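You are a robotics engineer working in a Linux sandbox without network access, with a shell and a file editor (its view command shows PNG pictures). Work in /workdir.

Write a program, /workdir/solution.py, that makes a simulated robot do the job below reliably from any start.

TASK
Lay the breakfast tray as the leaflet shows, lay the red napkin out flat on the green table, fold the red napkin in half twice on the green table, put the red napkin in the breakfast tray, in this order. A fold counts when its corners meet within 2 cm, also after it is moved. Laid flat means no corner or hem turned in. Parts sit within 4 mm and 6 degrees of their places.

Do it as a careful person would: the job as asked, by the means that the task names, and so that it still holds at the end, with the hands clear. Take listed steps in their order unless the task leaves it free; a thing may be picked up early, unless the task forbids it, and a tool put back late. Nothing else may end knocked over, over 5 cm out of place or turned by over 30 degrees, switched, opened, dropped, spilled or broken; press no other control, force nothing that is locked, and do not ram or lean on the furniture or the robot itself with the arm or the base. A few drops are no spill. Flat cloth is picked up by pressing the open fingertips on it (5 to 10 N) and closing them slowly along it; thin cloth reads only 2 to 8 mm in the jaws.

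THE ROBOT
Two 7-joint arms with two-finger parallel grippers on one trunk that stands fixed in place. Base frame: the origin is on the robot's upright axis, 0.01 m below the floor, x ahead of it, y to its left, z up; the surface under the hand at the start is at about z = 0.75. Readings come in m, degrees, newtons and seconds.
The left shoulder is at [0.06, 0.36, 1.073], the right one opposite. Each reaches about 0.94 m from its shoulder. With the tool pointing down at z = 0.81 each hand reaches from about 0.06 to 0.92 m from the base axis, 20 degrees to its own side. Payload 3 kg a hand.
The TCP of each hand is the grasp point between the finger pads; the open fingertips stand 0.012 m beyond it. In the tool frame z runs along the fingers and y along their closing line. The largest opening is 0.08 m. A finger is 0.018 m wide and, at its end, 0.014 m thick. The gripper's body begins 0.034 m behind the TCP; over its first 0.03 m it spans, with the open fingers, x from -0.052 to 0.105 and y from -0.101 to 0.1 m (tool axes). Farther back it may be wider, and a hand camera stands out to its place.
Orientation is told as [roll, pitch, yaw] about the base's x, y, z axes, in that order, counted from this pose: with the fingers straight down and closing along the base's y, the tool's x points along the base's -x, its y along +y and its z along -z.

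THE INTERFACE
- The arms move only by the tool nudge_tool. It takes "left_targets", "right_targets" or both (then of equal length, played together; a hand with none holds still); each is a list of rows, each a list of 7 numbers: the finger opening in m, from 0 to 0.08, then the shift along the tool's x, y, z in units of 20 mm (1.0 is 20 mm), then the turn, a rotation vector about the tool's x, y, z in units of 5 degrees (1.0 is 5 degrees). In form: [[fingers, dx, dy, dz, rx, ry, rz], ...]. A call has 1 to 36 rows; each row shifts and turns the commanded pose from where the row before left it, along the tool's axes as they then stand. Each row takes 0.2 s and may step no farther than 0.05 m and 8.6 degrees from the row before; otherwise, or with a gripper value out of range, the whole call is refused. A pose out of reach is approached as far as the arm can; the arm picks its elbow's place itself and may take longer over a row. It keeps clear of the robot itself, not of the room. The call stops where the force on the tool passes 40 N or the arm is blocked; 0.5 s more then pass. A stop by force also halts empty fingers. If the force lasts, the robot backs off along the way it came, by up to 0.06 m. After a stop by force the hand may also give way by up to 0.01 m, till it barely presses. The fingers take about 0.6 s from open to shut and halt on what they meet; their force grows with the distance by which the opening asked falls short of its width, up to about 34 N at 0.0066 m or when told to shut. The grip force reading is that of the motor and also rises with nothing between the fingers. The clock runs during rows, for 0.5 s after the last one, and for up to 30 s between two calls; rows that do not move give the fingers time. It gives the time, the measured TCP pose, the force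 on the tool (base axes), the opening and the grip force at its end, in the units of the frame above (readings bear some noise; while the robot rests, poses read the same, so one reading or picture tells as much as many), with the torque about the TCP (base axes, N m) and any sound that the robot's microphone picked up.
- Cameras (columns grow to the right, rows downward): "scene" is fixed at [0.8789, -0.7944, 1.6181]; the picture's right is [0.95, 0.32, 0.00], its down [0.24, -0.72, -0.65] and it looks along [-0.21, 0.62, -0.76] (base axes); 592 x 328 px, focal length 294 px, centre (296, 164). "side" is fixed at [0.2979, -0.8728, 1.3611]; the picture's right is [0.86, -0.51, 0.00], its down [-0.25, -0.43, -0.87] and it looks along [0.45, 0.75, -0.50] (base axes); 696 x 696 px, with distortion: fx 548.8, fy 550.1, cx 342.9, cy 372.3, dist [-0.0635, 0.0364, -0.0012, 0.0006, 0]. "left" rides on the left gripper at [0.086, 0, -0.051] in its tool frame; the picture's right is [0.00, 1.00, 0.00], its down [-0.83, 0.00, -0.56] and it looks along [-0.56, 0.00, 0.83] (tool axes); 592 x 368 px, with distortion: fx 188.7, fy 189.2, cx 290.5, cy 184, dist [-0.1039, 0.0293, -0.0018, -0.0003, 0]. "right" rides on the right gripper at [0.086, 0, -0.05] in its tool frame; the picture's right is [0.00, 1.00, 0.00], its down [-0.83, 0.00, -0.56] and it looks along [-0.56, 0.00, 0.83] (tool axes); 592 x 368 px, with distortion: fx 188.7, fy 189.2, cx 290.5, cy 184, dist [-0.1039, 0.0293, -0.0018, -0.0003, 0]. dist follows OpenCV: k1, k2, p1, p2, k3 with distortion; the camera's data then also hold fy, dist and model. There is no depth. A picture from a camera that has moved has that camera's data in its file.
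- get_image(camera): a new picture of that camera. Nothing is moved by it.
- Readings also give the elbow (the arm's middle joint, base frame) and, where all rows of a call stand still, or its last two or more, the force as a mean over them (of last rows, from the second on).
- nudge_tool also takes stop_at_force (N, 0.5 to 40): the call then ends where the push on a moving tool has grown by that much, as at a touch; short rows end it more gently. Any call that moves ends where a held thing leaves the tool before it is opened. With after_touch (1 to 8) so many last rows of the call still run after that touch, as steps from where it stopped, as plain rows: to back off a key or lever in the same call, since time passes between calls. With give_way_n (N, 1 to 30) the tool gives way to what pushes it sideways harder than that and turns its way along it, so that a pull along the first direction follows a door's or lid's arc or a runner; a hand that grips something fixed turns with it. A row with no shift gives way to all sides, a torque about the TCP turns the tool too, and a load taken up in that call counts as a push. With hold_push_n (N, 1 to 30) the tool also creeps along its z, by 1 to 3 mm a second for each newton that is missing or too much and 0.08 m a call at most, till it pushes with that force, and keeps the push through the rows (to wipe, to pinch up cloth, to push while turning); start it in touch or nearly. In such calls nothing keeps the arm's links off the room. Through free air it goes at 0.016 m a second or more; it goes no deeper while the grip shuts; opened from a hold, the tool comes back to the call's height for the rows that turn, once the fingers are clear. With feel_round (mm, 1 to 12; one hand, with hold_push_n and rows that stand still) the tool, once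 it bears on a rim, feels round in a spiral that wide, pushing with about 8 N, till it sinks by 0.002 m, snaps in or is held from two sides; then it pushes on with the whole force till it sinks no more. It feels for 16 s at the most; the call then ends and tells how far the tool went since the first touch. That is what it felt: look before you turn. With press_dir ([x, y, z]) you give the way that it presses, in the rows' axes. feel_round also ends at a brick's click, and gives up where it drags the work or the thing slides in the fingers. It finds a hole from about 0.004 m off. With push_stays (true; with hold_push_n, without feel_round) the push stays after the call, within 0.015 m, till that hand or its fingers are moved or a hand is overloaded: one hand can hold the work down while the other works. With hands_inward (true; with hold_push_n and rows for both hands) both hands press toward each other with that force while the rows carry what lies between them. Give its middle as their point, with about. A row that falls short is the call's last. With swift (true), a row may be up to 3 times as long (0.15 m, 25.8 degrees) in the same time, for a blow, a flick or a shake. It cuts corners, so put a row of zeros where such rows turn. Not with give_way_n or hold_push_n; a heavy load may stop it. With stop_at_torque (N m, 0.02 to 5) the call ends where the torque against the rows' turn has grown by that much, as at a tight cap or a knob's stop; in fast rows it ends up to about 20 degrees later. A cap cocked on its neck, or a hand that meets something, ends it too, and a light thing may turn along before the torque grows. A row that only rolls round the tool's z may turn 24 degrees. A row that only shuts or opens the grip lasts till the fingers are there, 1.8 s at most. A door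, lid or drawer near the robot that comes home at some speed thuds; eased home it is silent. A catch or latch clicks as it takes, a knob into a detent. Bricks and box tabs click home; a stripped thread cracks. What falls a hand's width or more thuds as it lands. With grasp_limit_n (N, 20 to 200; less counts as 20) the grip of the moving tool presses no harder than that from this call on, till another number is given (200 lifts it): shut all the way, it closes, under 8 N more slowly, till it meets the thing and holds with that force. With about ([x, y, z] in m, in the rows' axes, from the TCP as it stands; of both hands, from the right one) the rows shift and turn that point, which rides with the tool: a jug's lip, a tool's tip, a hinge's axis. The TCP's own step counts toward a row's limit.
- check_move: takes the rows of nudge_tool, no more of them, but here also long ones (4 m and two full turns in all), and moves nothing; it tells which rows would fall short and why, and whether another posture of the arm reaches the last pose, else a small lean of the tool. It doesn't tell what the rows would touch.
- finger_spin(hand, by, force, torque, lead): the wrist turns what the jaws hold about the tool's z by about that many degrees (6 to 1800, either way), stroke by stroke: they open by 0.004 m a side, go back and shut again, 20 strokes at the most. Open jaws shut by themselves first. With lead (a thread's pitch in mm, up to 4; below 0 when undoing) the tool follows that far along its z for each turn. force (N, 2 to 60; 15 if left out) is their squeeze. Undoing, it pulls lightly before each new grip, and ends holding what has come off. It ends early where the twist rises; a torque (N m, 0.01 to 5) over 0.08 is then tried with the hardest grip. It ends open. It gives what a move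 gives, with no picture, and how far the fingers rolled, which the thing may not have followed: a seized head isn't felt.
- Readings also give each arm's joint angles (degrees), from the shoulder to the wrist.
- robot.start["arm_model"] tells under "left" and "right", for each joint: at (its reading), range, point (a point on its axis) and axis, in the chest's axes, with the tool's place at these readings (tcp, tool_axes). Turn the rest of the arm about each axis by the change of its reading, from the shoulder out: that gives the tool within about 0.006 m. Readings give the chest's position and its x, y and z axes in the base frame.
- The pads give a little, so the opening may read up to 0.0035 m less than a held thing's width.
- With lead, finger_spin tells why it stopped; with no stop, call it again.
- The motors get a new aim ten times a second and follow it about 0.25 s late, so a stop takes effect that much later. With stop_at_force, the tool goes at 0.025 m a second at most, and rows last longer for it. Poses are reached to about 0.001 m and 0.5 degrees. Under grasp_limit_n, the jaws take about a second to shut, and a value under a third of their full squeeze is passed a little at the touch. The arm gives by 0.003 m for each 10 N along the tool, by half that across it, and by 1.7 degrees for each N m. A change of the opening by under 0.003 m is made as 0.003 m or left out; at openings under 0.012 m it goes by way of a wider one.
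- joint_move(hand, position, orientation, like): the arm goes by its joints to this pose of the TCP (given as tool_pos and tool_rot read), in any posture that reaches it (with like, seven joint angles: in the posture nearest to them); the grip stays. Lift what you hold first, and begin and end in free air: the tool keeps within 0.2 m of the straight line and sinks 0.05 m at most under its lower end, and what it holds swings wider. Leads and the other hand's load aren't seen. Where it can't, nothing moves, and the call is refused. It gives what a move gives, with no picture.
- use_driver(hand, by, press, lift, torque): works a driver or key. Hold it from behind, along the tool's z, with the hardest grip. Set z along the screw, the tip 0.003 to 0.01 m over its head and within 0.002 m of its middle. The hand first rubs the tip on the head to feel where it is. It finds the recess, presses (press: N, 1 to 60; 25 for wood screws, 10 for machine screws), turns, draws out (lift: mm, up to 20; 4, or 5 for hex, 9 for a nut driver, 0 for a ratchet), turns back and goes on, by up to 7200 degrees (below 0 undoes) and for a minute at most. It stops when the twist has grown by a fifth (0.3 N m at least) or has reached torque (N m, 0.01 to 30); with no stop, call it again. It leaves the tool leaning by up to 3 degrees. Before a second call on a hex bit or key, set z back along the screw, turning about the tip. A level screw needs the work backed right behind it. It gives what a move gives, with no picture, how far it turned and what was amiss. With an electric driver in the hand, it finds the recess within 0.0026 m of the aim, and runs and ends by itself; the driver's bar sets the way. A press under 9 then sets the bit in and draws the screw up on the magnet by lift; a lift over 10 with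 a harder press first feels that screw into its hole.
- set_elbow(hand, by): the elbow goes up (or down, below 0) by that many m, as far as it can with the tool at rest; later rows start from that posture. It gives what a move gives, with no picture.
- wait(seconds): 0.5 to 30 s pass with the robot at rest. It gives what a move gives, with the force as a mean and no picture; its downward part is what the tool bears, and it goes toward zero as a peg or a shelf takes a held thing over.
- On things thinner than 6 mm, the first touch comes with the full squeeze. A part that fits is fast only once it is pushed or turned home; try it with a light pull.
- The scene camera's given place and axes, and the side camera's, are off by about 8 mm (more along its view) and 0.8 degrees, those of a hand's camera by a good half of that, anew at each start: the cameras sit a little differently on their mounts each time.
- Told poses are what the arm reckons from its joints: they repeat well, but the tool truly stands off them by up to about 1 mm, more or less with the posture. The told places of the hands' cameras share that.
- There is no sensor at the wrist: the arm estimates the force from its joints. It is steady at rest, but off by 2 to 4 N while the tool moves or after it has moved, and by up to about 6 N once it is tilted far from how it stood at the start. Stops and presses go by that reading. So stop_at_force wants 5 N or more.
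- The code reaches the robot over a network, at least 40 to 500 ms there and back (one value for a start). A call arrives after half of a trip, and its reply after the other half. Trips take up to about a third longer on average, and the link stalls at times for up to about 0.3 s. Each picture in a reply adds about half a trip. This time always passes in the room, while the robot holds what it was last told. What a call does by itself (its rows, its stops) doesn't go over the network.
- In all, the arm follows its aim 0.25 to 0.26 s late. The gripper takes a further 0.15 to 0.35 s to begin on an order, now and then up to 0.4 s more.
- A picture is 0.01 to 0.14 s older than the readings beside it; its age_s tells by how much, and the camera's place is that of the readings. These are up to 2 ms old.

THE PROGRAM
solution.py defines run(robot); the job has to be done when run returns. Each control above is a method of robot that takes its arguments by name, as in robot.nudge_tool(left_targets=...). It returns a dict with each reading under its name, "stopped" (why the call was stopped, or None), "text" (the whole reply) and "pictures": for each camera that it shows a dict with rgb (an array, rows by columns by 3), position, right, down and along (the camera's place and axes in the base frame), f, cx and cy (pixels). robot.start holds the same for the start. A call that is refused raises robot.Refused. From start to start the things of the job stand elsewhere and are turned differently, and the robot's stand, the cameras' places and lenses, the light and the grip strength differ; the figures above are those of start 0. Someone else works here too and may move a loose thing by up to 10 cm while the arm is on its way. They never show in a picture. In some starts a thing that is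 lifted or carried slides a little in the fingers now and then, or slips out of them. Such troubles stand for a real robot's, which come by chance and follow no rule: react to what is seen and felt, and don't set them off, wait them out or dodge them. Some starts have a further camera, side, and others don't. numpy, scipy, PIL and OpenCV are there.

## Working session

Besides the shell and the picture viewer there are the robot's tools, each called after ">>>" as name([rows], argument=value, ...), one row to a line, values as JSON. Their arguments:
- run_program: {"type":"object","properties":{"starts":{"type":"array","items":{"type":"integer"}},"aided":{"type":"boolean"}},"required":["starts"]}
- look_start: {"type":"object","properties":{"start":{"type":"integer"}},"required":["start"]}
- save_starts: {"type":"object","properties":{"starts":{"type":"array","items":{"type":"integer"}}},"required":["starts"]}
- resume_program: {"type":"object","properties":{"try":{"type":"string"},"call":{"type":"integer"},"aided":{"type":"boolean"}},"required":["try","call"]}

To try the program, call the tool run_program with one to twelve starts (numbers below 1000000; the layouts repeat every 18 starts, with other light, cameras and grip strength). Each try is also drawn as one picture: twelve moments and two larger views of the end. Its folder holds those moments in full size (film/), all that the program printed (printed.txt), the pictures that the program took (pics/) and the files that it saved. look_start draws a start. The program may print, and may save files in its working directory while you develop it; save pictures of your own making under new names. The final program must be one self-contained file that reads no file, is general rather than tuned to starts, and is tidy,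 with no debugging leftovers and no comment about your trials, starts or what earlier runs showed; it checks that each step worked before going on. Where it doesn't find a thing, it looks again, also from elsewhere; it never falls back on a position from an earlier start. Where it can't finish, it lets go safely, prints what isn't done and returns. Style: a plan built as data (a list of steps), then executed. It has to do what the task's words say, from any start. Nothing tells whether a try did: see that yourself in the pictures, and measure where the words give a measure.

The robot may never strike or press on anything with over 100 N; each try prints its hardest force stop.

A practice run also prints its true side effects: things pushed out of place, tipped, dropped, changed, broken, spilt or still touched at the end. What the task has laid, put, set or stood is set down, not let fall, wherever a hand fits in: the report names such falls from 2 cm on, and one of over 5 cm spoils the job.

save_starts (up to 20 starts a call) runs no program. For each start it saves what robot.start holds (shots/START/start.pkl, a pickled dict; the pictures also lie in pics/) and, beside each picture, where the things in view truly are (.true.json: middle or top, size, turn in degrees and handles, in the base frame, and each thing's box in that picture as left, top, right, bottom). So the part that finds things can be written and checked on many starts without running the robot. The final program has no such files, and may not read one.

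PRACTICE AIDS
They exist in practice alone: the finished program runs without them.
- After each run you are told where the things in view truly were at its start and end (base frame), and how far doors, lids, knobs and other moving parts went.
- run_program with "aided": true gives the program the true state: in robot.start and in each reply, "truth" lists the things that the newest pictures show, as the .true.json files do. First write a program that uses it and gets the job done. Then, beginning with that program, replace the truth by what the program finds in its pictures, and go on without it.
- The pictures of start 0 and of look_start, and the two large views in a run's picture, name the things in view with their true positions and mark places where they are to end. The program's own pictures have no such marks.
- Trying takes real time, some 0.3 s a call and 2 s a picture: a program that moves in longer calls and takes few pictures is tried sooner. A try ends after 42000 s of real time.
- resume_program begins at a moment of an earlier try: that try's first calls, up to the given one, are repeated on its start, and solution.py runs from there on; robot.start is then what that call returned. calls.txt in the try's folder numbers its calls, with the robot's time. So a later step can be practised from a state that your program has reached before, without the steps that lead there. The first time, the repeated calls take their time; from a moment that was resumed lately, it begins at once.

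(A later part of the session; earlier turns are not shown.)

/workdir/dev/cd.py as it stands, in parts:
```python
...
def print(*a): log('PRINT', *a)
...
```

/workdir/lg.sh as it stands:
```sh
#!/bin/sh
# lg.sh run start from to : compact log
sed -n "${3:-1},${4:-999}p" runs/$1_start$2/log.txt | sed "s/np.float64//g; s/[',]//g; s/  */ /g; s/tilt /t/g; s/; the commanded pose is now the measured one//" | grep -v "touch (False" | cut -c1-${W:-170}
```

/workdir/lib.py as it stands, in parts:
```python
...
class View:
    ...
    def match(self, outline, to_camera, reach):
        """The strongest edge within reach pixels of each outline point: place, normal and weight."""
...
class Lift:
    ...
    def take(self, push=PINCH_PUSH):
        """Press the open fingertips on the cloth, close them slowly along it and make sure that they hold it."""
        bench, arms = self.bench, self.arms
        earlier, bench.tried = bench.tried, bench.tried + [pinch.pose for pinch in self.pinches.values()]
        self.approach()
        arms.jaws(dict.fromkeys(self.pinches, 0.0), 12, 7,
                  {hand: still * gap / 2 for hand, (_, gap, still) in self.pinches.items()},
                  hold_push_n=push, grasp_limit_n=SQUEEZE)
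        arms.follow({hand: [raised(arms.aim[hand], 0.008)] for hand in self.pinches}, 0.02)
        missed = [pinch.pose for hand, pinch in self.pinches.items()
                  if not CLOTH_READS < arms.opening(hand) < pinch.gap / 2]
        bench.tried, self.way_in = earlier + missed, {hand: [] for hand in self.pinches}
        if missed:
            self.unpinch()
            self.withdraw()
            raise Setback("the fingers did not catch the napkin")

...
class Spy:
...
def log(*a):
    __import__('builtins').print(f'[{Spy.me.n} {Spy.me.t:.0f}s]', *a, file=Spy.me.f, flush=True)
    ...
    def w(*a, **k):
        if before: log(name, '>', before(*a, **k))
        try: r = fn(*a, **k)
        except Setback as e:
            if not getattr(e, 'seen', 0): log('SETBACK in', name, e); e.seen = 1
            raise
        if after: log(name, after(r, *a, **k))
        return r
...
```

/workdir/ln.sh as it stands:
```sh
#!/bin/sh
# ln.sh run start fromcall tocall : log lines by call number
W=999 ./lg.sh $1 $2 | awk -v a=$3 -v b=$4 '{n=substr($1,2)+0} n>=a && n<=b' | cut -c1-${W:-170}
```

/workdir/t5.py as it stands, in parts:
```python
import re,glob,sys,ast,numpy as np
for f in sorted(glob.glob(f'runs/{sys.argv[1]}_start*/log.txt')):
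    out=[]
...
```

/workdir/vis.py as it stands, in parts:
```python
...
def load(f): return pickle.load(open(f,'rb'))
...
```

View /workdir/pics/a.png

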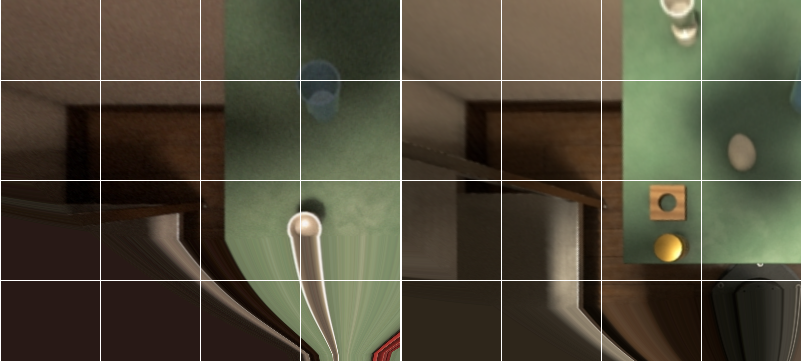

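```bash
cd /workdir && cat > sq.py <<'EOF'
"""sequence of napkin actions per start: sq.py RUN"""
import re,glob,sys
for f in sorted(glob.glob(f'runs/{sys.argv[1]}_start*/log.txt'),key=lambda s:int(s.split('start')[1].split('/')[0])):
    out=[]; want=False; last=''
    for l in open(f):
        m=re.match(r'\[(\d+) (\d+)s\] (.*)',l)
        if not m: continue
        n,t,x=m.groups()
        if x.startswith('HANG2'): w=x.split(); out.append(f'{n}'+w[1][0].upper()+('v' if int(w[2])>90 else '^'))
        elif x.startswith('PINCH') and 'MISS' in x: out.append('x'+x[6])
        elif x.startswith('lay '):
            want=True
            if re.search(r'(79|80)\.\d',x): out.append('one')
        elif x.startswith('sheet') and want: out.append('='+x.split(']],')[1].split(',')[0].strip()[1:]); want=False
        elif x.startswith('FOLD '): w=x.split(); out.append(f'| {n}F{w[1]}'+(f'p{w[3]}' if w[1]=='2' else '')); last=w[1]
        elif x.startswith('FOLDED'): r=sorted(eval(x[7:])); out.append(str(r[:2] if last=='1' else r[-1:]).replace(' ',''))
        elif x.startswith('CYCLE'): out.append(f'DONE{max(eval(x[6:]))}@{t}')
        elif x.startswith('PRINT') and 'napkin' in x.split(':')[0] and not any(k in x for k in('did not catch','again','nowhere')) or 'askew' in x and 'PRINT' in x or 'ready' in x and 'PRINT' in x: out.append('<'+' '.join(x.split()[-2:])[:14]+'>')
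    print(f.split('start')[1].split('/')[0]+':',' '.join(out).replace(' =','='))
EOF
python3 sq.py 051
```

```text
0: 230S^=.33 258S^ xl one=.37 289S^=.39 315Sv=.93 340T^=.99 | 361F1=.5 [10,16] | 389F2p5=.31 [160] <is askew> 425Sv=.54 450Sv xl 464S^=.71 489Tv=.88 512Cv=.89 531S^=.77 556Sv=.75 581S^=.89 606Tv=.83 629S^ <lie flat>=.8 655Sv=.91 680S^=.82 705C^=.98 | 722F1=.51 [11,16] | 750F2p5=.34 [207] <is askew> 785Sv=.7
1: one=.5 230Sv=.66 255S^ xr 269S^=.83 296Tv=.88 319Tv=.93 342Tv=.93 365Cv=.93 384Tv=.93 407Tv=.92 430Tv <lie flat>=.92 455Cv=.87 474Tv=.89 498Cv=.88 517Tv=.92 540Tv=.93 563Tv=.94 586Cv=.93 605Tv <lie flat>=.92 631Sv=.94 656Tv=.9 679Tv=.9 702Tv=.82 726S^=.78 752Cv <measured one> 772Sv=.28 802Sv=.29 830S^=.37
3: one=.24 254S^=.47 282Tv=.96 305Sv=.87 330T^ xl xr <measured one> 338Cv <measured one> 356S^=.37 384Sv=.55 413S^=.63 438Cv=.93 457Tv=.87 480C^=.97 | 497F1=.51 [12,13] | 525F2p9=.31 [157] <is askew> 560Sv=.57 585Sv=.42 613S^=.47 641C^=.45 663Sv=.46 692C^=.46 714Sv=.47 743S^ <lie flat>=.46 773S^=.47 800S^=.44 828Sv=.59
6: one=.3 214Sv=.5 240T^=.88 264Sv=.86 289C^=.87 308Sv=.85 333T^=.88 356Sv <lie flat>=.81 382S^=.85 408Sv=.77 433S^=.92 458Cv xl 472S^=.87 497Cv=.97 | 514F1 [15,16] <fell short> | 539F1=.51 548Tv [10,181] <this fold>=.5 577S^=.46 605Cv=.93 624T^=.88 647Sv=.84 672S^=.96 | 696F1=.5 [10,13] | 724F2p5=.29 [86] <is askew> 762Sv=.31 790S^=.5 818Sv=.58 846T^=.96
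20: one=.38 218S^=.43 246Sv=.68 270S^=.77 297Sv=.85 322T^=.93 347Tv=.97 | 368F1=.51 [6,17] | 396F2p5=.27 [44] <is askew> 431Sv=.44 461S^=.91 487Tv=.99 | 508F1=.51 [11,39] | 536F2p9=.3 [118] <is askew> 573Sv=.66 598S^=.92 624Sv=.93 649T^=.95 674Tv <the fingers> 689Cv xr 703Cv <the fingers> 716Tv=.92 739Tv <the fingers> 754Cv <the fingers> 767Tv <the fingers> 783Tv xl xr 797Cv xr <measured one> 811Tv <the fingers> 827Cv xl xr 841S^=.77 867Sv=.94
27: one=.25 254Sv=.43 282S^ <the fingers> one=.36 320Sv xl 334Sv=.48 365S^=.96 391Cv=.9 410Tv=.96 | 431F1=.51 [17,31] | 459F2p9=.3 [126] <is askew> one=.45 512Sv=.61 537C^=.96 557Tv=.98 580T^=.89 604Sv=.81 629Sv xl 643S^=.81 668Cv=.81 687S^=.83 712Sv=.8 737S^=.83
28: one=.18 248Sv xl xr <fell short> 256Sv=.32 285S^=.54 314Tv=.85 337S^=.86 362Sv xl 376S^=.9 401T^=.8 424S^=.78 449Sv xl 463Sv=.81 488T^=.93 511C^=.96 530Cv=.98 | 547F1 [13,20] <fell short> | 573F1=.51 581Cv [14,18] <this fold>=.48 607T^=.46 633Sv=.43 662S^=.48 689Cv=.41 711S^=.67 736Sv=.87 761Cv xl xr 775Cv xl xr
30: one=.29 259Sv=.43
31: one=.45 265Cv=.53 289S^=.84 314Cv=.96 333Tv=.92 356T^=.95 379Cv=.99 | 396F1=.51 [9,13] | 424F2p5=.27 [60] <in view> <in view> <fell short> <fell short> <neatly folded> 519Sv xl 533Sv=.46 one=.29 575S^=.38 602Sv=.54 627Sv=.65 652Sv <the fingers> one=.2 one=.28 706Sv=.49 735S^=.86 760Cv xr 774Cv=.95 | 791F1=.5 [18,31]
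32: one=.38 267Sv=.52 296S^=.91 321Cv=.94 340C^ xl xr | 352F1 [3,11] <fell short> | 378F1=.51 386Cv [358,365] <this fold>=.98 | 405F1 [5,8] <fell short> | 430F1=.5 439Cv [6,136] <this fold>=.44 464Cv=.46 486Cv=.51 505Tv=.93 528Cv=.96 547Cv=.94 567T^=.79 590Tv=.83 614S^ <lie flat>=.86 641Sv=.89 666S^=.89 691Tv=.92 714Cv=.97 | 731F1 [8,14] <fell short> | 756F1=.51 765C^ [6,18] <this fold>=.49 789Tv=.97 | 810F1 [9,9] <fell short> | 835F1=.51 843Tv [26,116] <this fold>=.43 873Tv=.43 899Tv=.49 925S^=.43
34: one=.31 246S^=.41 274Sv=.77 299S^=.88 325Sv xl 339Sv=.87 364S^=.77 389Sv=.85 414S^=.7 439Sv=.63 464S^=.85 490Sv=.82 515C^ <lie flat>=.87 538Sv xl xr 552Sv xl xr 566Sv=.76 591S^=.88 617Sv xl 631Sv xl 645T^=.84 668Sv=.8 693T^=.81 716Sv=.82 741S^=.83 768Sv xr 782S^=.75 808S^=.83 834Sv=.94 859C^=.97 880Cv xl xr 894C^=.98
35: 239Sv
```

```bash
cd /workdir; python3 t7.py 051 | grep -A6 "FOLD 2" | grep -v "HALF\|lay  \|^--" | cut -c1-110; grep -h "out of reach" runs/051_start{6,28,32,31}/log.txt | cut -c1-220 | head -8
```

```text
start0 [389 883s] FOLD 2 0.08 5 l15.0 r2.9 [18, 160, 118, 148, 109, 48]
   look_ [190 86 1] [197 93 2] [-178 90 5] [-179 75 5]
   F1    [167 83 1] [169 90 2] [-156 78 3] [-163 66 3]
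   HANG  [41 22 1] [7 87 26] [-1 73 43] [-28 -7 1]
   push_ [-261 -15 1] [-201 87 2] [-195 71 8] [-256 -63 1]
start0 [750 1780s] FOLD 2 0.08 5 l15.0 r14.4 [10, 182, 200, 189, 207, 34]
   look_ [195 92 1] [190 82 1] [-183 84 1] [-172 95 6]
   F1    [168 95 1] [165 85 1] [-165 75 1] [-151 83 6]
   HANG  [18 82 25] [56 -69 1] [-60 -27 1] [-17 85 47]
   push_ [-201 71 1] [-256 -121 4] [-269 -96 23] [-194 76 6]
start3 [525 1168s] FOLD 2 0.08 9 l2.4 r2.5 [157, 151, 48, 20, 110, 103]
   look_ [191 -90 1] [188 -90 14] [-182 -94 4] [-171 -98 9]
   F1    [187 -73 1] [141 -106 12] [-165 -73 6] [-147 -83 11]
   HANG  [49 -32 1] [14 -104 47] [-49 1 1] [-13 -87 51]
   push_ [-234 -13 4] [-174 -97 1] [-256 30 4] [-159 -93 13]
start6 [724 1609s] FOLD 2 0.08 5 l3.3 r2.9 [23, 45, 53, 32, 76, 86]
   look_ [190 84 2] [189 96 8] [-184 87 0] [-179 78 1]
   F1    [170 63 2] [164 77 7] [-147 89 0] [-147 81 1]
   HANG  [5 36 7] [22 80 41] [-1 88 46] [-7 79 41]
   push_ [-218 46 0] [-140 84 0] [-166 101 0] [-184 87 4]
start20 [396 836s] FOLD 2 0.08 5 l13.7 r3.2 [25, 44, 8, 24, 18, 39]
   look_ [192 -95 1] [189 -79 1] [-178 -85 1] [-180 -79 2]
   F1    [148 -105 1] [161 -84 1] [-145 -82 1] [-158 -78 3]
   HANG  [7 -104 47] [1 -77 30] [-25 -81 52] [-32 -72 28]
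   push_ [-175 -106 1] [-202 -77 5] [-186 -84 2] [-209 -78 8]
start20 [536 1123s] FOLD 2 0.08 9 l2.9 r14.0 [117, 118, 27, 15, 99, 102]
   look_ [193 -92 1] [173 -58 1] [-176 -85 1] [-183 -76 2]
   F1    [161 -91 1] [146 -60 1] [-147 -79 1] [-159 -74 3]
   HANG  [15 -87 29] [20 -10 1] [-23 -73 49] [-47 34 1]
   push_ [-203 -78 1] [-230 21 1] [-191 -70 2] [-255 27 8]
start27 [459 1118s] FOLD 2 0.08 9 l14.1 r3.4 [115, 126, 9, 16, 106, 117]
   look_ [187 82 1] [202 89 2] [-164 96 1] [-187 76 1]
   F1    [158 67 1] [165 69 2] [-135 95 1] [-159 78 1]
   HANG  [-8 21 3] [22 76 26] [11 75 57] [-27 16 1]
   push_ [-251 -14 1] [-195 89 1] [-191 74 2] [-252 -23 1]
start31 [424 939s] FOLD 2 0.08 5 l5.2 r14.3 [31, 60, 54, 33, 28, 11]
   look_ [190 87 1] [196 94 2] [-173 99 2] [-181 88 3]
   F1    [158 96 1] [158 105 2] [-147 92 2] [-157 83 2]
   HANG  [11 76 24] [13 104 38] [-23 97 55] [-28 74 26]
   push_ [-203 80 1] [-151 95 1] [-181 95 7] [-207 74 10]
[302 632s]   ! nudge_tool ['left hand out of reach, approached as far as the arm can: row 7 (row 7: the arm is stretched; short by 0.001 m and 0.0 degrees)']
[350 744s]   ! nudge_tool ['left hand out of reach, approached as far as the arm can: row 7 (row 7: the arm is stretched; short by 0.006 m and 0.0 degrees)']
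[401 870s]   ! nudge_tool ['left hand out of reach, approached as far as the arm can: row 7 (row 7: the arm is stretched; short by 0.001 m and 0.0 degrees)']
[475 1050s]   ! nudge_tool ['right hand out of reach, approached as far as the arm can: row 19 (row 19: the arm is stretched; short by 0.003 m and 0.0 degrees)']
[537 1192s]   ! nudge_tool ['left hand out of reach, approached as far as the arm can: row 3 (row 3: the arm is stretched; short by 0.003 m and 0.0 degrees)']
[596 1321s]   ! nudge_tool ['left hand out of reach, approached as far as the arm can: row 8 (row 8: the arm is stretched; short by 0.005 m and 0.0 degrees)']
[720 1605s]   ! nudge_tool ['left hand out of reach, approached as far as the arm can: row 4 (row 4: the arm is stretched; short by 0.009 m and 1.0 degrees)']
[249 622s]   ! nudge_tool ['left hand out of reach, approached as far as the arm can: row 12 (row 12: the arm would meet the other arm; short by 0.021 m and 0.0 degrees)']
```

```bash
cd /workdir && W=330 ./ln.sh 051 0 398 412 | grep -v "sheet\|F0"; W=330 ./ln.sh 051 20 405 415 | grep " ! "; W=330 ./ln.sh 051 31 433 443 | grep " ! ";  W=330 ./ln.sh 051 3 533 543 | grep " ! "; W=330 ./ln.sh 051 6 733 743 | grep " ! "; sed -n 399,406p runs/051_start0/calls.txt; echo; W=330 ./ln.sh 051 32 372 390 | grep -v "F0\|HALF\|HANG "
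```

```text
[402 916s] PINCH l gap 0.08 15.0 [-151 101] yaw -45 lean 0 sw 16
[402 916s] PINCH r gap 0.08 2.9 [-48 -5] yaw 135 lean 0 sw 10
[402 916s] F1 [[169 90 2] [-156 78 3] [-163 66 3] [167 83 1]] [15.0 2.9]
[405 918s] HALF [[158 85 2] [-142 77 3] [-152 64 3] [155 80 1]] [0.6578075320764508 0.07314662535167206 0.07 45.01946575225293]
[406 921s] HANG [[7 87 26] [-1 73 43] [-28 -7 1] [41 22 1]] [15.0 2.9]
[410 934s] lay ([-79 23] 1 [15.0 2.9] [[-161 87 2] [-158 74 8] [-215 -63 1] [-221 -15 1]])
399 900.4 s nudge_tool
400 902.9 s nudge_tool
401 915.0 s nudge_tool
402 916.3 s nudge_tool
403 918.0 s nudge_tool
404 918.4 s get_image
405 919.0 s get_image
406 921.2 s nudge_tool

[374 700s] lay ([-59 68] -43 [2.2 2.2] [[-157 -186 0] [-158 189 0] [-162 190 0] [-164 -179 5]])
[376 704s] ! nudge_tool [left hand out of reach approached as far as the arm can: row 3 (row 3: the arm is stretched; short by 0.009 m and 0.0 degrees)]
[376 704s] SETBACK in push_over the arm fell short
[376 704s] FOLDED [376 376 11 3 368 368]
[376 704s] PRINT fold the napkin in half: the arm fell short
[378 707s] FOLD 1 0.055 9
[381 711s] sheet [181 376 177 376] 8 ([[-302 48 0] [-37 314 0] [-39 316 0] [-302 58 4]] 0.51 19)
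[384 713s] sheet [180 376 177 376] 8 ([[-302 48 0] [-37 314 0] [-39 316 0] [-302 58 4]] 0.51 19)
[386 718s] HANG2 calm 182
[390 732s] PINCH l gap 0.048 2.2 [-55 276] yaw -45 lean 0 sw 9
[390 732s] PINCH r gap 0.048 2.2 [-262 69] yaw -42 lean 0 sw 9
```

```bash
cd /workdir && python3 - <<'EOF'
import pickle,glob,re,numpy as np
for s,n in ((0,401),(20,408),(27,471),(31,436)):
    D=pickle.load(open(f'runs/051_start{s}/data.pkl','rb')); J=dict(D['joints'])
    for k in range(n-1,n+3):
        if k in J: j=J[k]; print(s,k,[(j[h+'_finger_gap'],j[h+'_gripper_force'],round((j[h+'_tool_pos'][2]-D['table'][2,3])*1e3,1),j[h+'_force']) for h in ('left','right')])
from PIL import Image
F=[f for s in (0,20,27) for f in sorted(glob.glob(f'runs/051_start{s}/shot_*'))]
print([f[13:] for f in F])
F=[f for i,f in enumerate(F) if i%4>=2][:10]
a=[np.array(Image.open(f)) for f in F]
Image.fromarray(np.vstack([np.hstack(a[0::2]),np.hstack(a[1::2])])).save('pics/a.png')
EOF
```

```text
0 400 [(0.0796, 0.0, np.float64(16.2), [0.6, -2.2, -0.3]), (0.08, 0.1, np.float64(16.5), [0.6, -1.1, 0.8])]
0 401 [(0.0152, 19.9, np.float64(14.7), [1.4, -2.4, 4.4]), (0.0029, 20.6, np.float64(14.2), [-1.4, 0.8, 5.4])]
0 402 [(0.015, 19.4, np.float64(20.8), [0.3, -2.5, -1.7]), (0.0029, 20.7, np.float64(20.0), [-1.0, 0.7, 0.0])]
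0 403 [(0.015, 19.8, np.float64(68.0), [1.3, -3.0, 0.2]), (0.0029, 21.0, np.float64(68.5), [-1.4, 0.6, -1.7])]
20 407 [(0.0137, 19.8, np.float64(14.1), [-0.7, 0.5, 5.1]), (0.0032, 23.4, np.float64(14.7), [1.2, -0.6, 4.8])]
20 408 [(0.0137, 19.4, np.float64(20.5), [0.4, -0.3, -0.1]), (0.0032, 23.4, np.float64(20.7), [0.4, 0.6, -1.2])]
20 409 [(0.0137, 18.7, np.float64(68.7), [-0.3, 0.7, -0.4]), (0.0032, 23.4, np.float64(67.8), [0.5, -0.2, -2.5])]
27 470 [(0.0799, 0.1, np.float64(16.2), [-0.7, -0.3, -1.1]), (0.0797, 0.1, np.float64(17.0), [-0.8, -1.2, 1.2])]
27 471 [(0.0143, 17.2, np.float64(14.3), [1.3, -2.8, 9.0]), (0.0034, 19.7, np.float64(14.7), [-1.9, 0.8, 7.0])]
27 472 [(0.0141, 16.5, np.float64(17.8), [-0.4, -0.4, -0.5]), (0.0034, 19.7, np.float64(18.0), [-1.0, 0.0, 1.5])]
27 473 [(0.0141, 16.2, np.float64(70.1), [0.0, -0.7, 0.0]), (0.0034, 19.6, np.float64(70.4), [-1.8, -0.6, 0.4])]
31 435 [(0.08, 0.0, np.float64(17.6), [-0.3, 0.2, -0.3]), (0.0797, 0.0, np.float64(16.6), [0.8, 0.5, -1.1])]
31 436 [(0.0151, 20.1, np.float64(14.6), [-1.5, 1.2, 6.9]), (0.0154, 19.8, np.float64(14.7), [0.7, -0.1, 5.0])]
31 437 [(0.0052, 20.2, np.float64(21.6), [0.6, -1.9, 0.8]), (0.0143, 20.0, np.float64(19.8), [-1.3, 0.2, 0.7])]
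31 438 [(0.0031, 18.7, np.float64(67.8), [-0.3, -2.1, 0.1]), (0.0142, 18.8, np.float64(67.3), [-1.4, 0.6, -0.8])]
['t0/shot_0377.png', 't0/shot_0378.png', 't0/shot_0404.png', 't0/shot_0405.png', 't0/shot_0738.png', 't0/shot_0739.png', 't0/shot_0765.png', 't0/shot_0766.png', 't20/shot_0384.png', 't20/shot_0385.png', 't20/shot_0410.png', 't20/shot_0411.png', 't20/shot_0524.png', 't20/shot_0525.png', 't20/shot_0550.png', 't20/shot_0551.png', 't27/shot_0447.png', 't27/shot_0448.png', 't27/shot_0474.png', 't27/shot_0475.png']
```

View /workdir/pics/a.png

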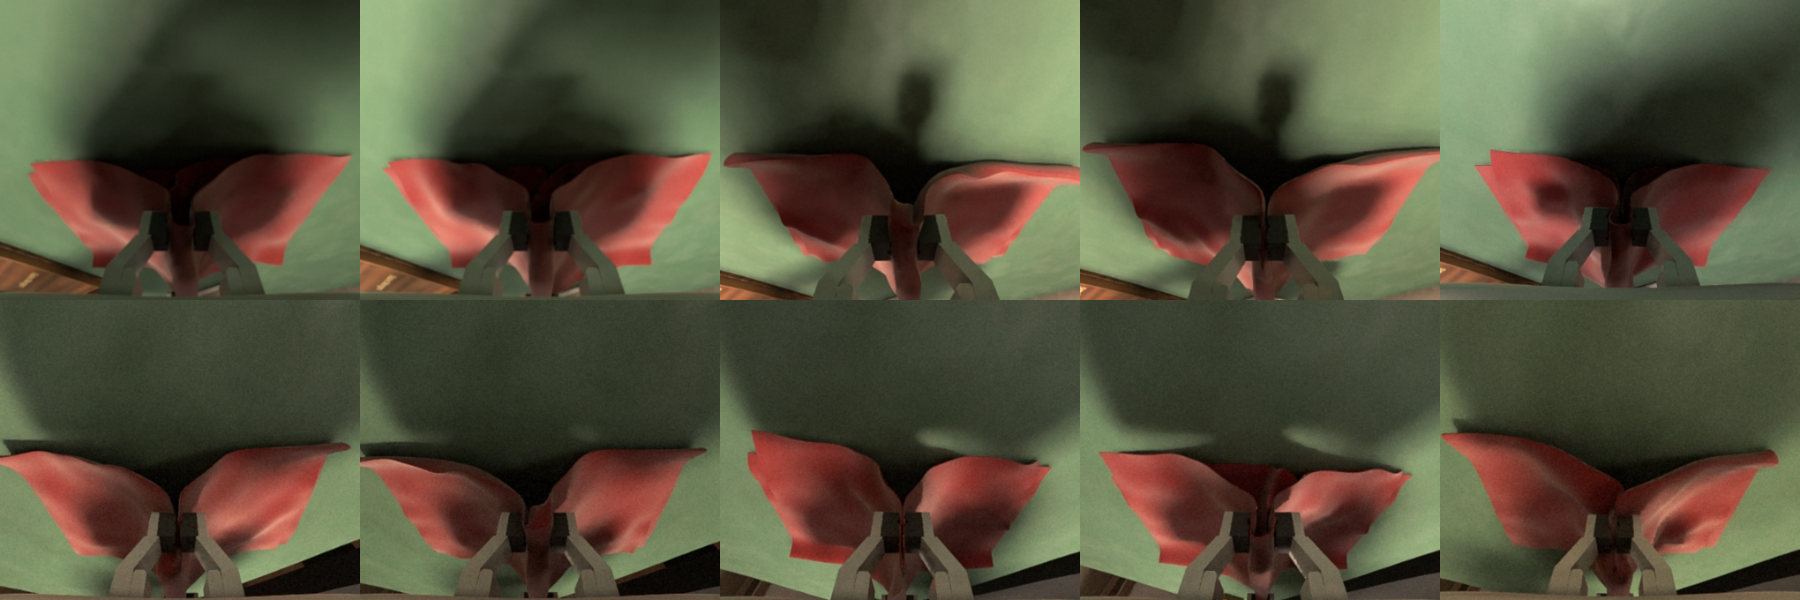

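```bash
cd /workdir; sed -n 1,62p dev/e7.py; cat ex.sh; for r in 035 036 037 038 039 040 041; do grep -h "VARIANT\|^.\{0,12\} F[0-9] " runs/${r}_start7/log.txt | sed "s/[',]//g" | cut -c1-150 | head -6; done
```

```text
import json
def variant():
    q = json.load(open('/workdir/dev/queue.json')); json.dump(q[1:], open('/workdir/dev/queue.json', 'w')); log('VARIANT', q[0]); return q[0]
def inframe(f): return (placed(inverse(f), own()) * 1e3).round().astype(int).tolist()
def squeeze(b, pinches, push, rows=12, to=0.0):
    b.arms.jaws(dict.fromkeys(pinches, to), rows, 7, {h: p.still * p.gap / 2 for h, p in pinches.items()}, hold_push_n=push, grasp_limit_n=FIRM)
def transport(b, P):
    arms = b.arms
    bed = b.tray @ level_frame([TRAY_BED[0], 0, 0], -90)
    packet, length = packet_frame(b, look_at_napkin(b))
    waiting = bed @ level_frame([-TRAY_HALF[1] - 0.04 - length / 2, 0, 0])
    slide = Lift(b, {"right": Pinch(pose(placed(packet, [0.03, 0, FINGERTIP]), b.crease + 180), OPEN, 0)}, b.crease)
    slide.approach()
    arms.jaws({"right": OPEN}, 6, slides={"right": 0}, hold_push_n=RESTING_PUSH)
    turned = frame(waiting[:3, :3], 0.7 * packet[:3, 3] + 0.3 * waiting[:3, 3])
    arms.move({"right": [carried(arms.aim["right"], f @ inverse(packet)) for f in (turned, waiting)]}, 0.04, hold_push_n=RESTING_PUSH)
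    slide.withdraw()
    b.crease = bearing(bed[:, 0])
    packet, length = look_at_packet(b, waiting[:3, 3]); log('T0', inframe(packet))
    if 'ti' in P:
        nose = length / 2 - P['ti']
        lift = Lift(b, {"right": Pinch(pose(placed(packet, [nose, P.get('ty', 0), FINGERTIP]), b.crease + 180), P['tg'], 0)}, b.crease)
        lift.take(); shot(b, 'right'); log('T1', inframe(packet), gaps(b))
        end = np.r_[placed(bed, [nose + 0.005, P.get('ty', 0), 0])[:2], TRAY_FLOOR + 0.024, b.crease]
        lift.lead(behind(lift.place, 0, 0.05), behind(end, 0.15, 0.05), speed=.05); log('T1b', inframe(bed), gaps(b))
        lift.lead(behind(end, 0.09, 0.035), end, speed=0.05); log('T2', inframe(bed), rel(), gaps(b))
        lift.unpinch(); lift.withdraw(); log('T3', inframe(bed), rel()); look_at_packet(b, bed[:3, 3]); shot(b, 'right')
        return
    g = P.get('tg', .07); nose = length / 2 + .004 - g / 2
    lift = Lift(b, {"right": Pinch(pose(placed(packet, [nose, P.get('ty', 0), FINGERTIP]), b.crease + 90), g, 1)}, b.crease)
    lift.approach(); squeeze(b, lift.pinches, P.get('tp', 8)); shot(b, 'right'); log('T1', inframe(packet), gaps(b))
    end = np.r_[placed(bed, [nose - g / 2 + P.get('te', 0), P.get('ty', 0), 0])[:2], TRAY_FLOOR + 0.024, b.crease]
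    lift.lead(behind(lift.place, 0, 0.05), behind(end, 0.12, 0.05), speed=.05); shot(b, 'side')
    lift.lead(behind(end, 0.06, 0.04), end, speed=0.05); log('T2', inframe(bed), rel(), gaps(b))
    if P.get('rel', 'un') == 'un': lift.unpinch(); lift.withdraw()
    else: lift.push_over()
    shot(b, 'side'); log('T3', inframe(bed), rel())
    look_at_packet(b, bed[:3, 3]); shot(b, 'right')
def press_drag(b, packet, goals, yaw):
    arms = b.arms
    slide = Lift(b, {"right": Pinch(pose(placed(packet, [0.0, 0, FINGERTIP]), yaw), OPEN, 0)}, 0)
    slide.approach(); arms.jaws({"right": OPEN}, 6, slides={"right": 0}, hold_push_n=RESTING_PUSH)
    arms.move({"right": [carried(arms.aim["right"], f @ inverse(packet)) for f in goals]}, 0.04, hold_push_n=RESTING_PUSH)
    slide.withdraw(); b.crease = bearing(goals[-1][:, 0])
def by_corner(b, P):
    arms = b.arms
    bed = b.tray @ level_frame([TRAY_BED[0], 0, 0], -90)
    packet, length = packet_frame(b, look_at_napkin(b))
    waiting = bed @ level_frame([-TRAY_HALF[1] - 0.045 - .13, -.01, 0], 45)
    press_drag(b, packet, [waiting], 90)
    packet, length = look_at_packet(b, waiting[:3, 3]); log('T0', inframe(packet), rel()); shot(b, 'right')
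    sheet = Sheet(b, [arms.look('right')]); way = b.crease - 45; tip = sheet.edge[(sheet.edge @ heading(way)).argmax()]
    g = P['cg']; site = at_height(tip + (P.get('co', .002) - g / 2) * heading(way), b.top + FINGERTIP)
    lift = Lift(b, {"right": Pinch(pose(site, way + 90), g, 1)}, way)
    lift.approach(); arms.jaws({'right': 0.0}, 12, 7, {'right': g / 2}, hold_push_n=P.get('tp', 5), grasp_limit_n=20); shot(b, 'right'); log('T1', inframe(packet), rel(), gaps(b))
    end = np.r_[placed(bed, [.125 - g, -.01, 0])[:2], TRAY_FLOOR + 0.03, bearing(bed[:, 0])]
    lift.lead(behind(lift.place, 0, 0.045), behind(end, 0.1, 0.045), speed=.05); shot(b, 'side')
    lift.lead(end, speed=0.05); log('T2', inframe(bed), rel(), gaps(b))
    lift.push_over(); shot(b, 'side'); log('T3', inframe(bed), rel())
    packet, length = look_at_packet(b, bed[:3, 3]); shot(b, 'right')
    press_drag(b, packet, [bed], 45); log('T4', inframe(bed), rel())
    packet, length = look_at_packet(b, bed[:3, 3]); shot(b, 'right')
#!/bin/sh
for r in "$@"; do grep -hE "VARIANT|\] [FT][0-9]|Error|Setback|passed its|leant" runs/${r}_*/log.txt | sed 's/^\[[0-9]* [0-9]*s\] //; s/,//g' | cut -c1-150; done
[0 0s] VARIANT {push: 20 tg: 0.07}
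[14 680s] F0 [[-178 92 5] [183 89 1] [188 88 0] [-186 86 0]]
[18 697s] F1 [[-128 104 4] [161 89 1] [165 88 0] [-161 84 9]] [6.3 4.6]
[20 701s] F2 [[-15 112 47] [11 88 22] [8 90 17] [-19 84 20]]
[26 721s] F3 [24 28 36 11 20 11]
[0 0s] VARIANT {first: 0.05 tg: 0.06 rel: po}
[14 680s] F0 [[-178 93 5] [184 88 1] [188 87 0] [-186 87 0]]
[21 706s] F1 [[-158 92 5] [123 91 1] [159 91 0] [-168 86 1]] [2.4 5.3]
[23 710s] F2 [[-23 88 33] [17 84 46] [14 80 22] [-19 79 24]]
[29 726s] F3 [55 8 10 56 61 7]
[0 0s] VARIANT {gap: 0.04 push: 15 tg: 0.05}
[14 680s] F0 [[-178 93 5] [184 88 1] [188 87 0] [-186 87 0]]
[18 692s] F1 [[-160 91 6] [165 88 1] [170 88 0] [-169 85 1]] [1.8 2.4]
[20 696s] F2 [[-4 85 25] [7 66 24] [40 43 0] [-37 32 0]]
[26 712s] F3 [25 63 88 59 95 47]
[0 0s] VARIANT {solo: 1 tip: 45}
[14 680s] F0 [[-178 93 5] [184 88 1] [188 87 0] [-186 87 0]]
[19 695s] F1 [[-173 147 5] [179 143 1] [183 143 0] [-180 141 1]] [80.0 3.2]
[21 699s] F2 [[-7 55 0] [37 85 0] [42 81 0] [-7 45 0]] [80.0 3.2]
[0 0s] VARIANT {to: 0.0 lim: 20 tip: 45}
[14 680s] F0 [[-178 93 5] [184 88 1] [189 87 0] [-186 87 0]]
[18 694s] F1 [[-155 91 6] [164 87 1] [168 86 0] [-163 84 0]] [5.9 3.5]
[20 698s] F2 [[-16 95 32] [9 87 25] [7 89 22] [-10 84 23]] [4.9 3.2]
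[0 0s] VARIANT {to: 0.006 tg: 0.05 ti: 0.003}
[14 680s] F0 [[-178 92 5] [183 88 1] [188 87 0] [-186 86 0]]
[18 696s] F1 [[-129 112 4] [163 88 1] [168 88 0] [-163 86 10]] [11.5 4.6]
[20 701s] F2 [[-16 104 48] [11 86 31] [8 82 21] [-17 77 22]] [5.9 4.6]
[26 716s] F3 [13 26 28 21 26 8]
[0 0s] VARIANT {two: 0.025 gap: 0.08 push: 5 cg: 0.055}
[14 680s] F0 [[-178 93 5] [184 88 1] [189 87 0] [-186 87 0]]
[23 697s] F1 [[-147 86 6] [139 92 1] [140 96 0] [-165 71 5]] [3.2 3.2]
[25 701s] F2 [[-33 91 57] [12 87 49] [9 93 47] [-5 63 28]] [3.2 3.2]
[31 717s] F3 [9 5 58 8 62 60]
```

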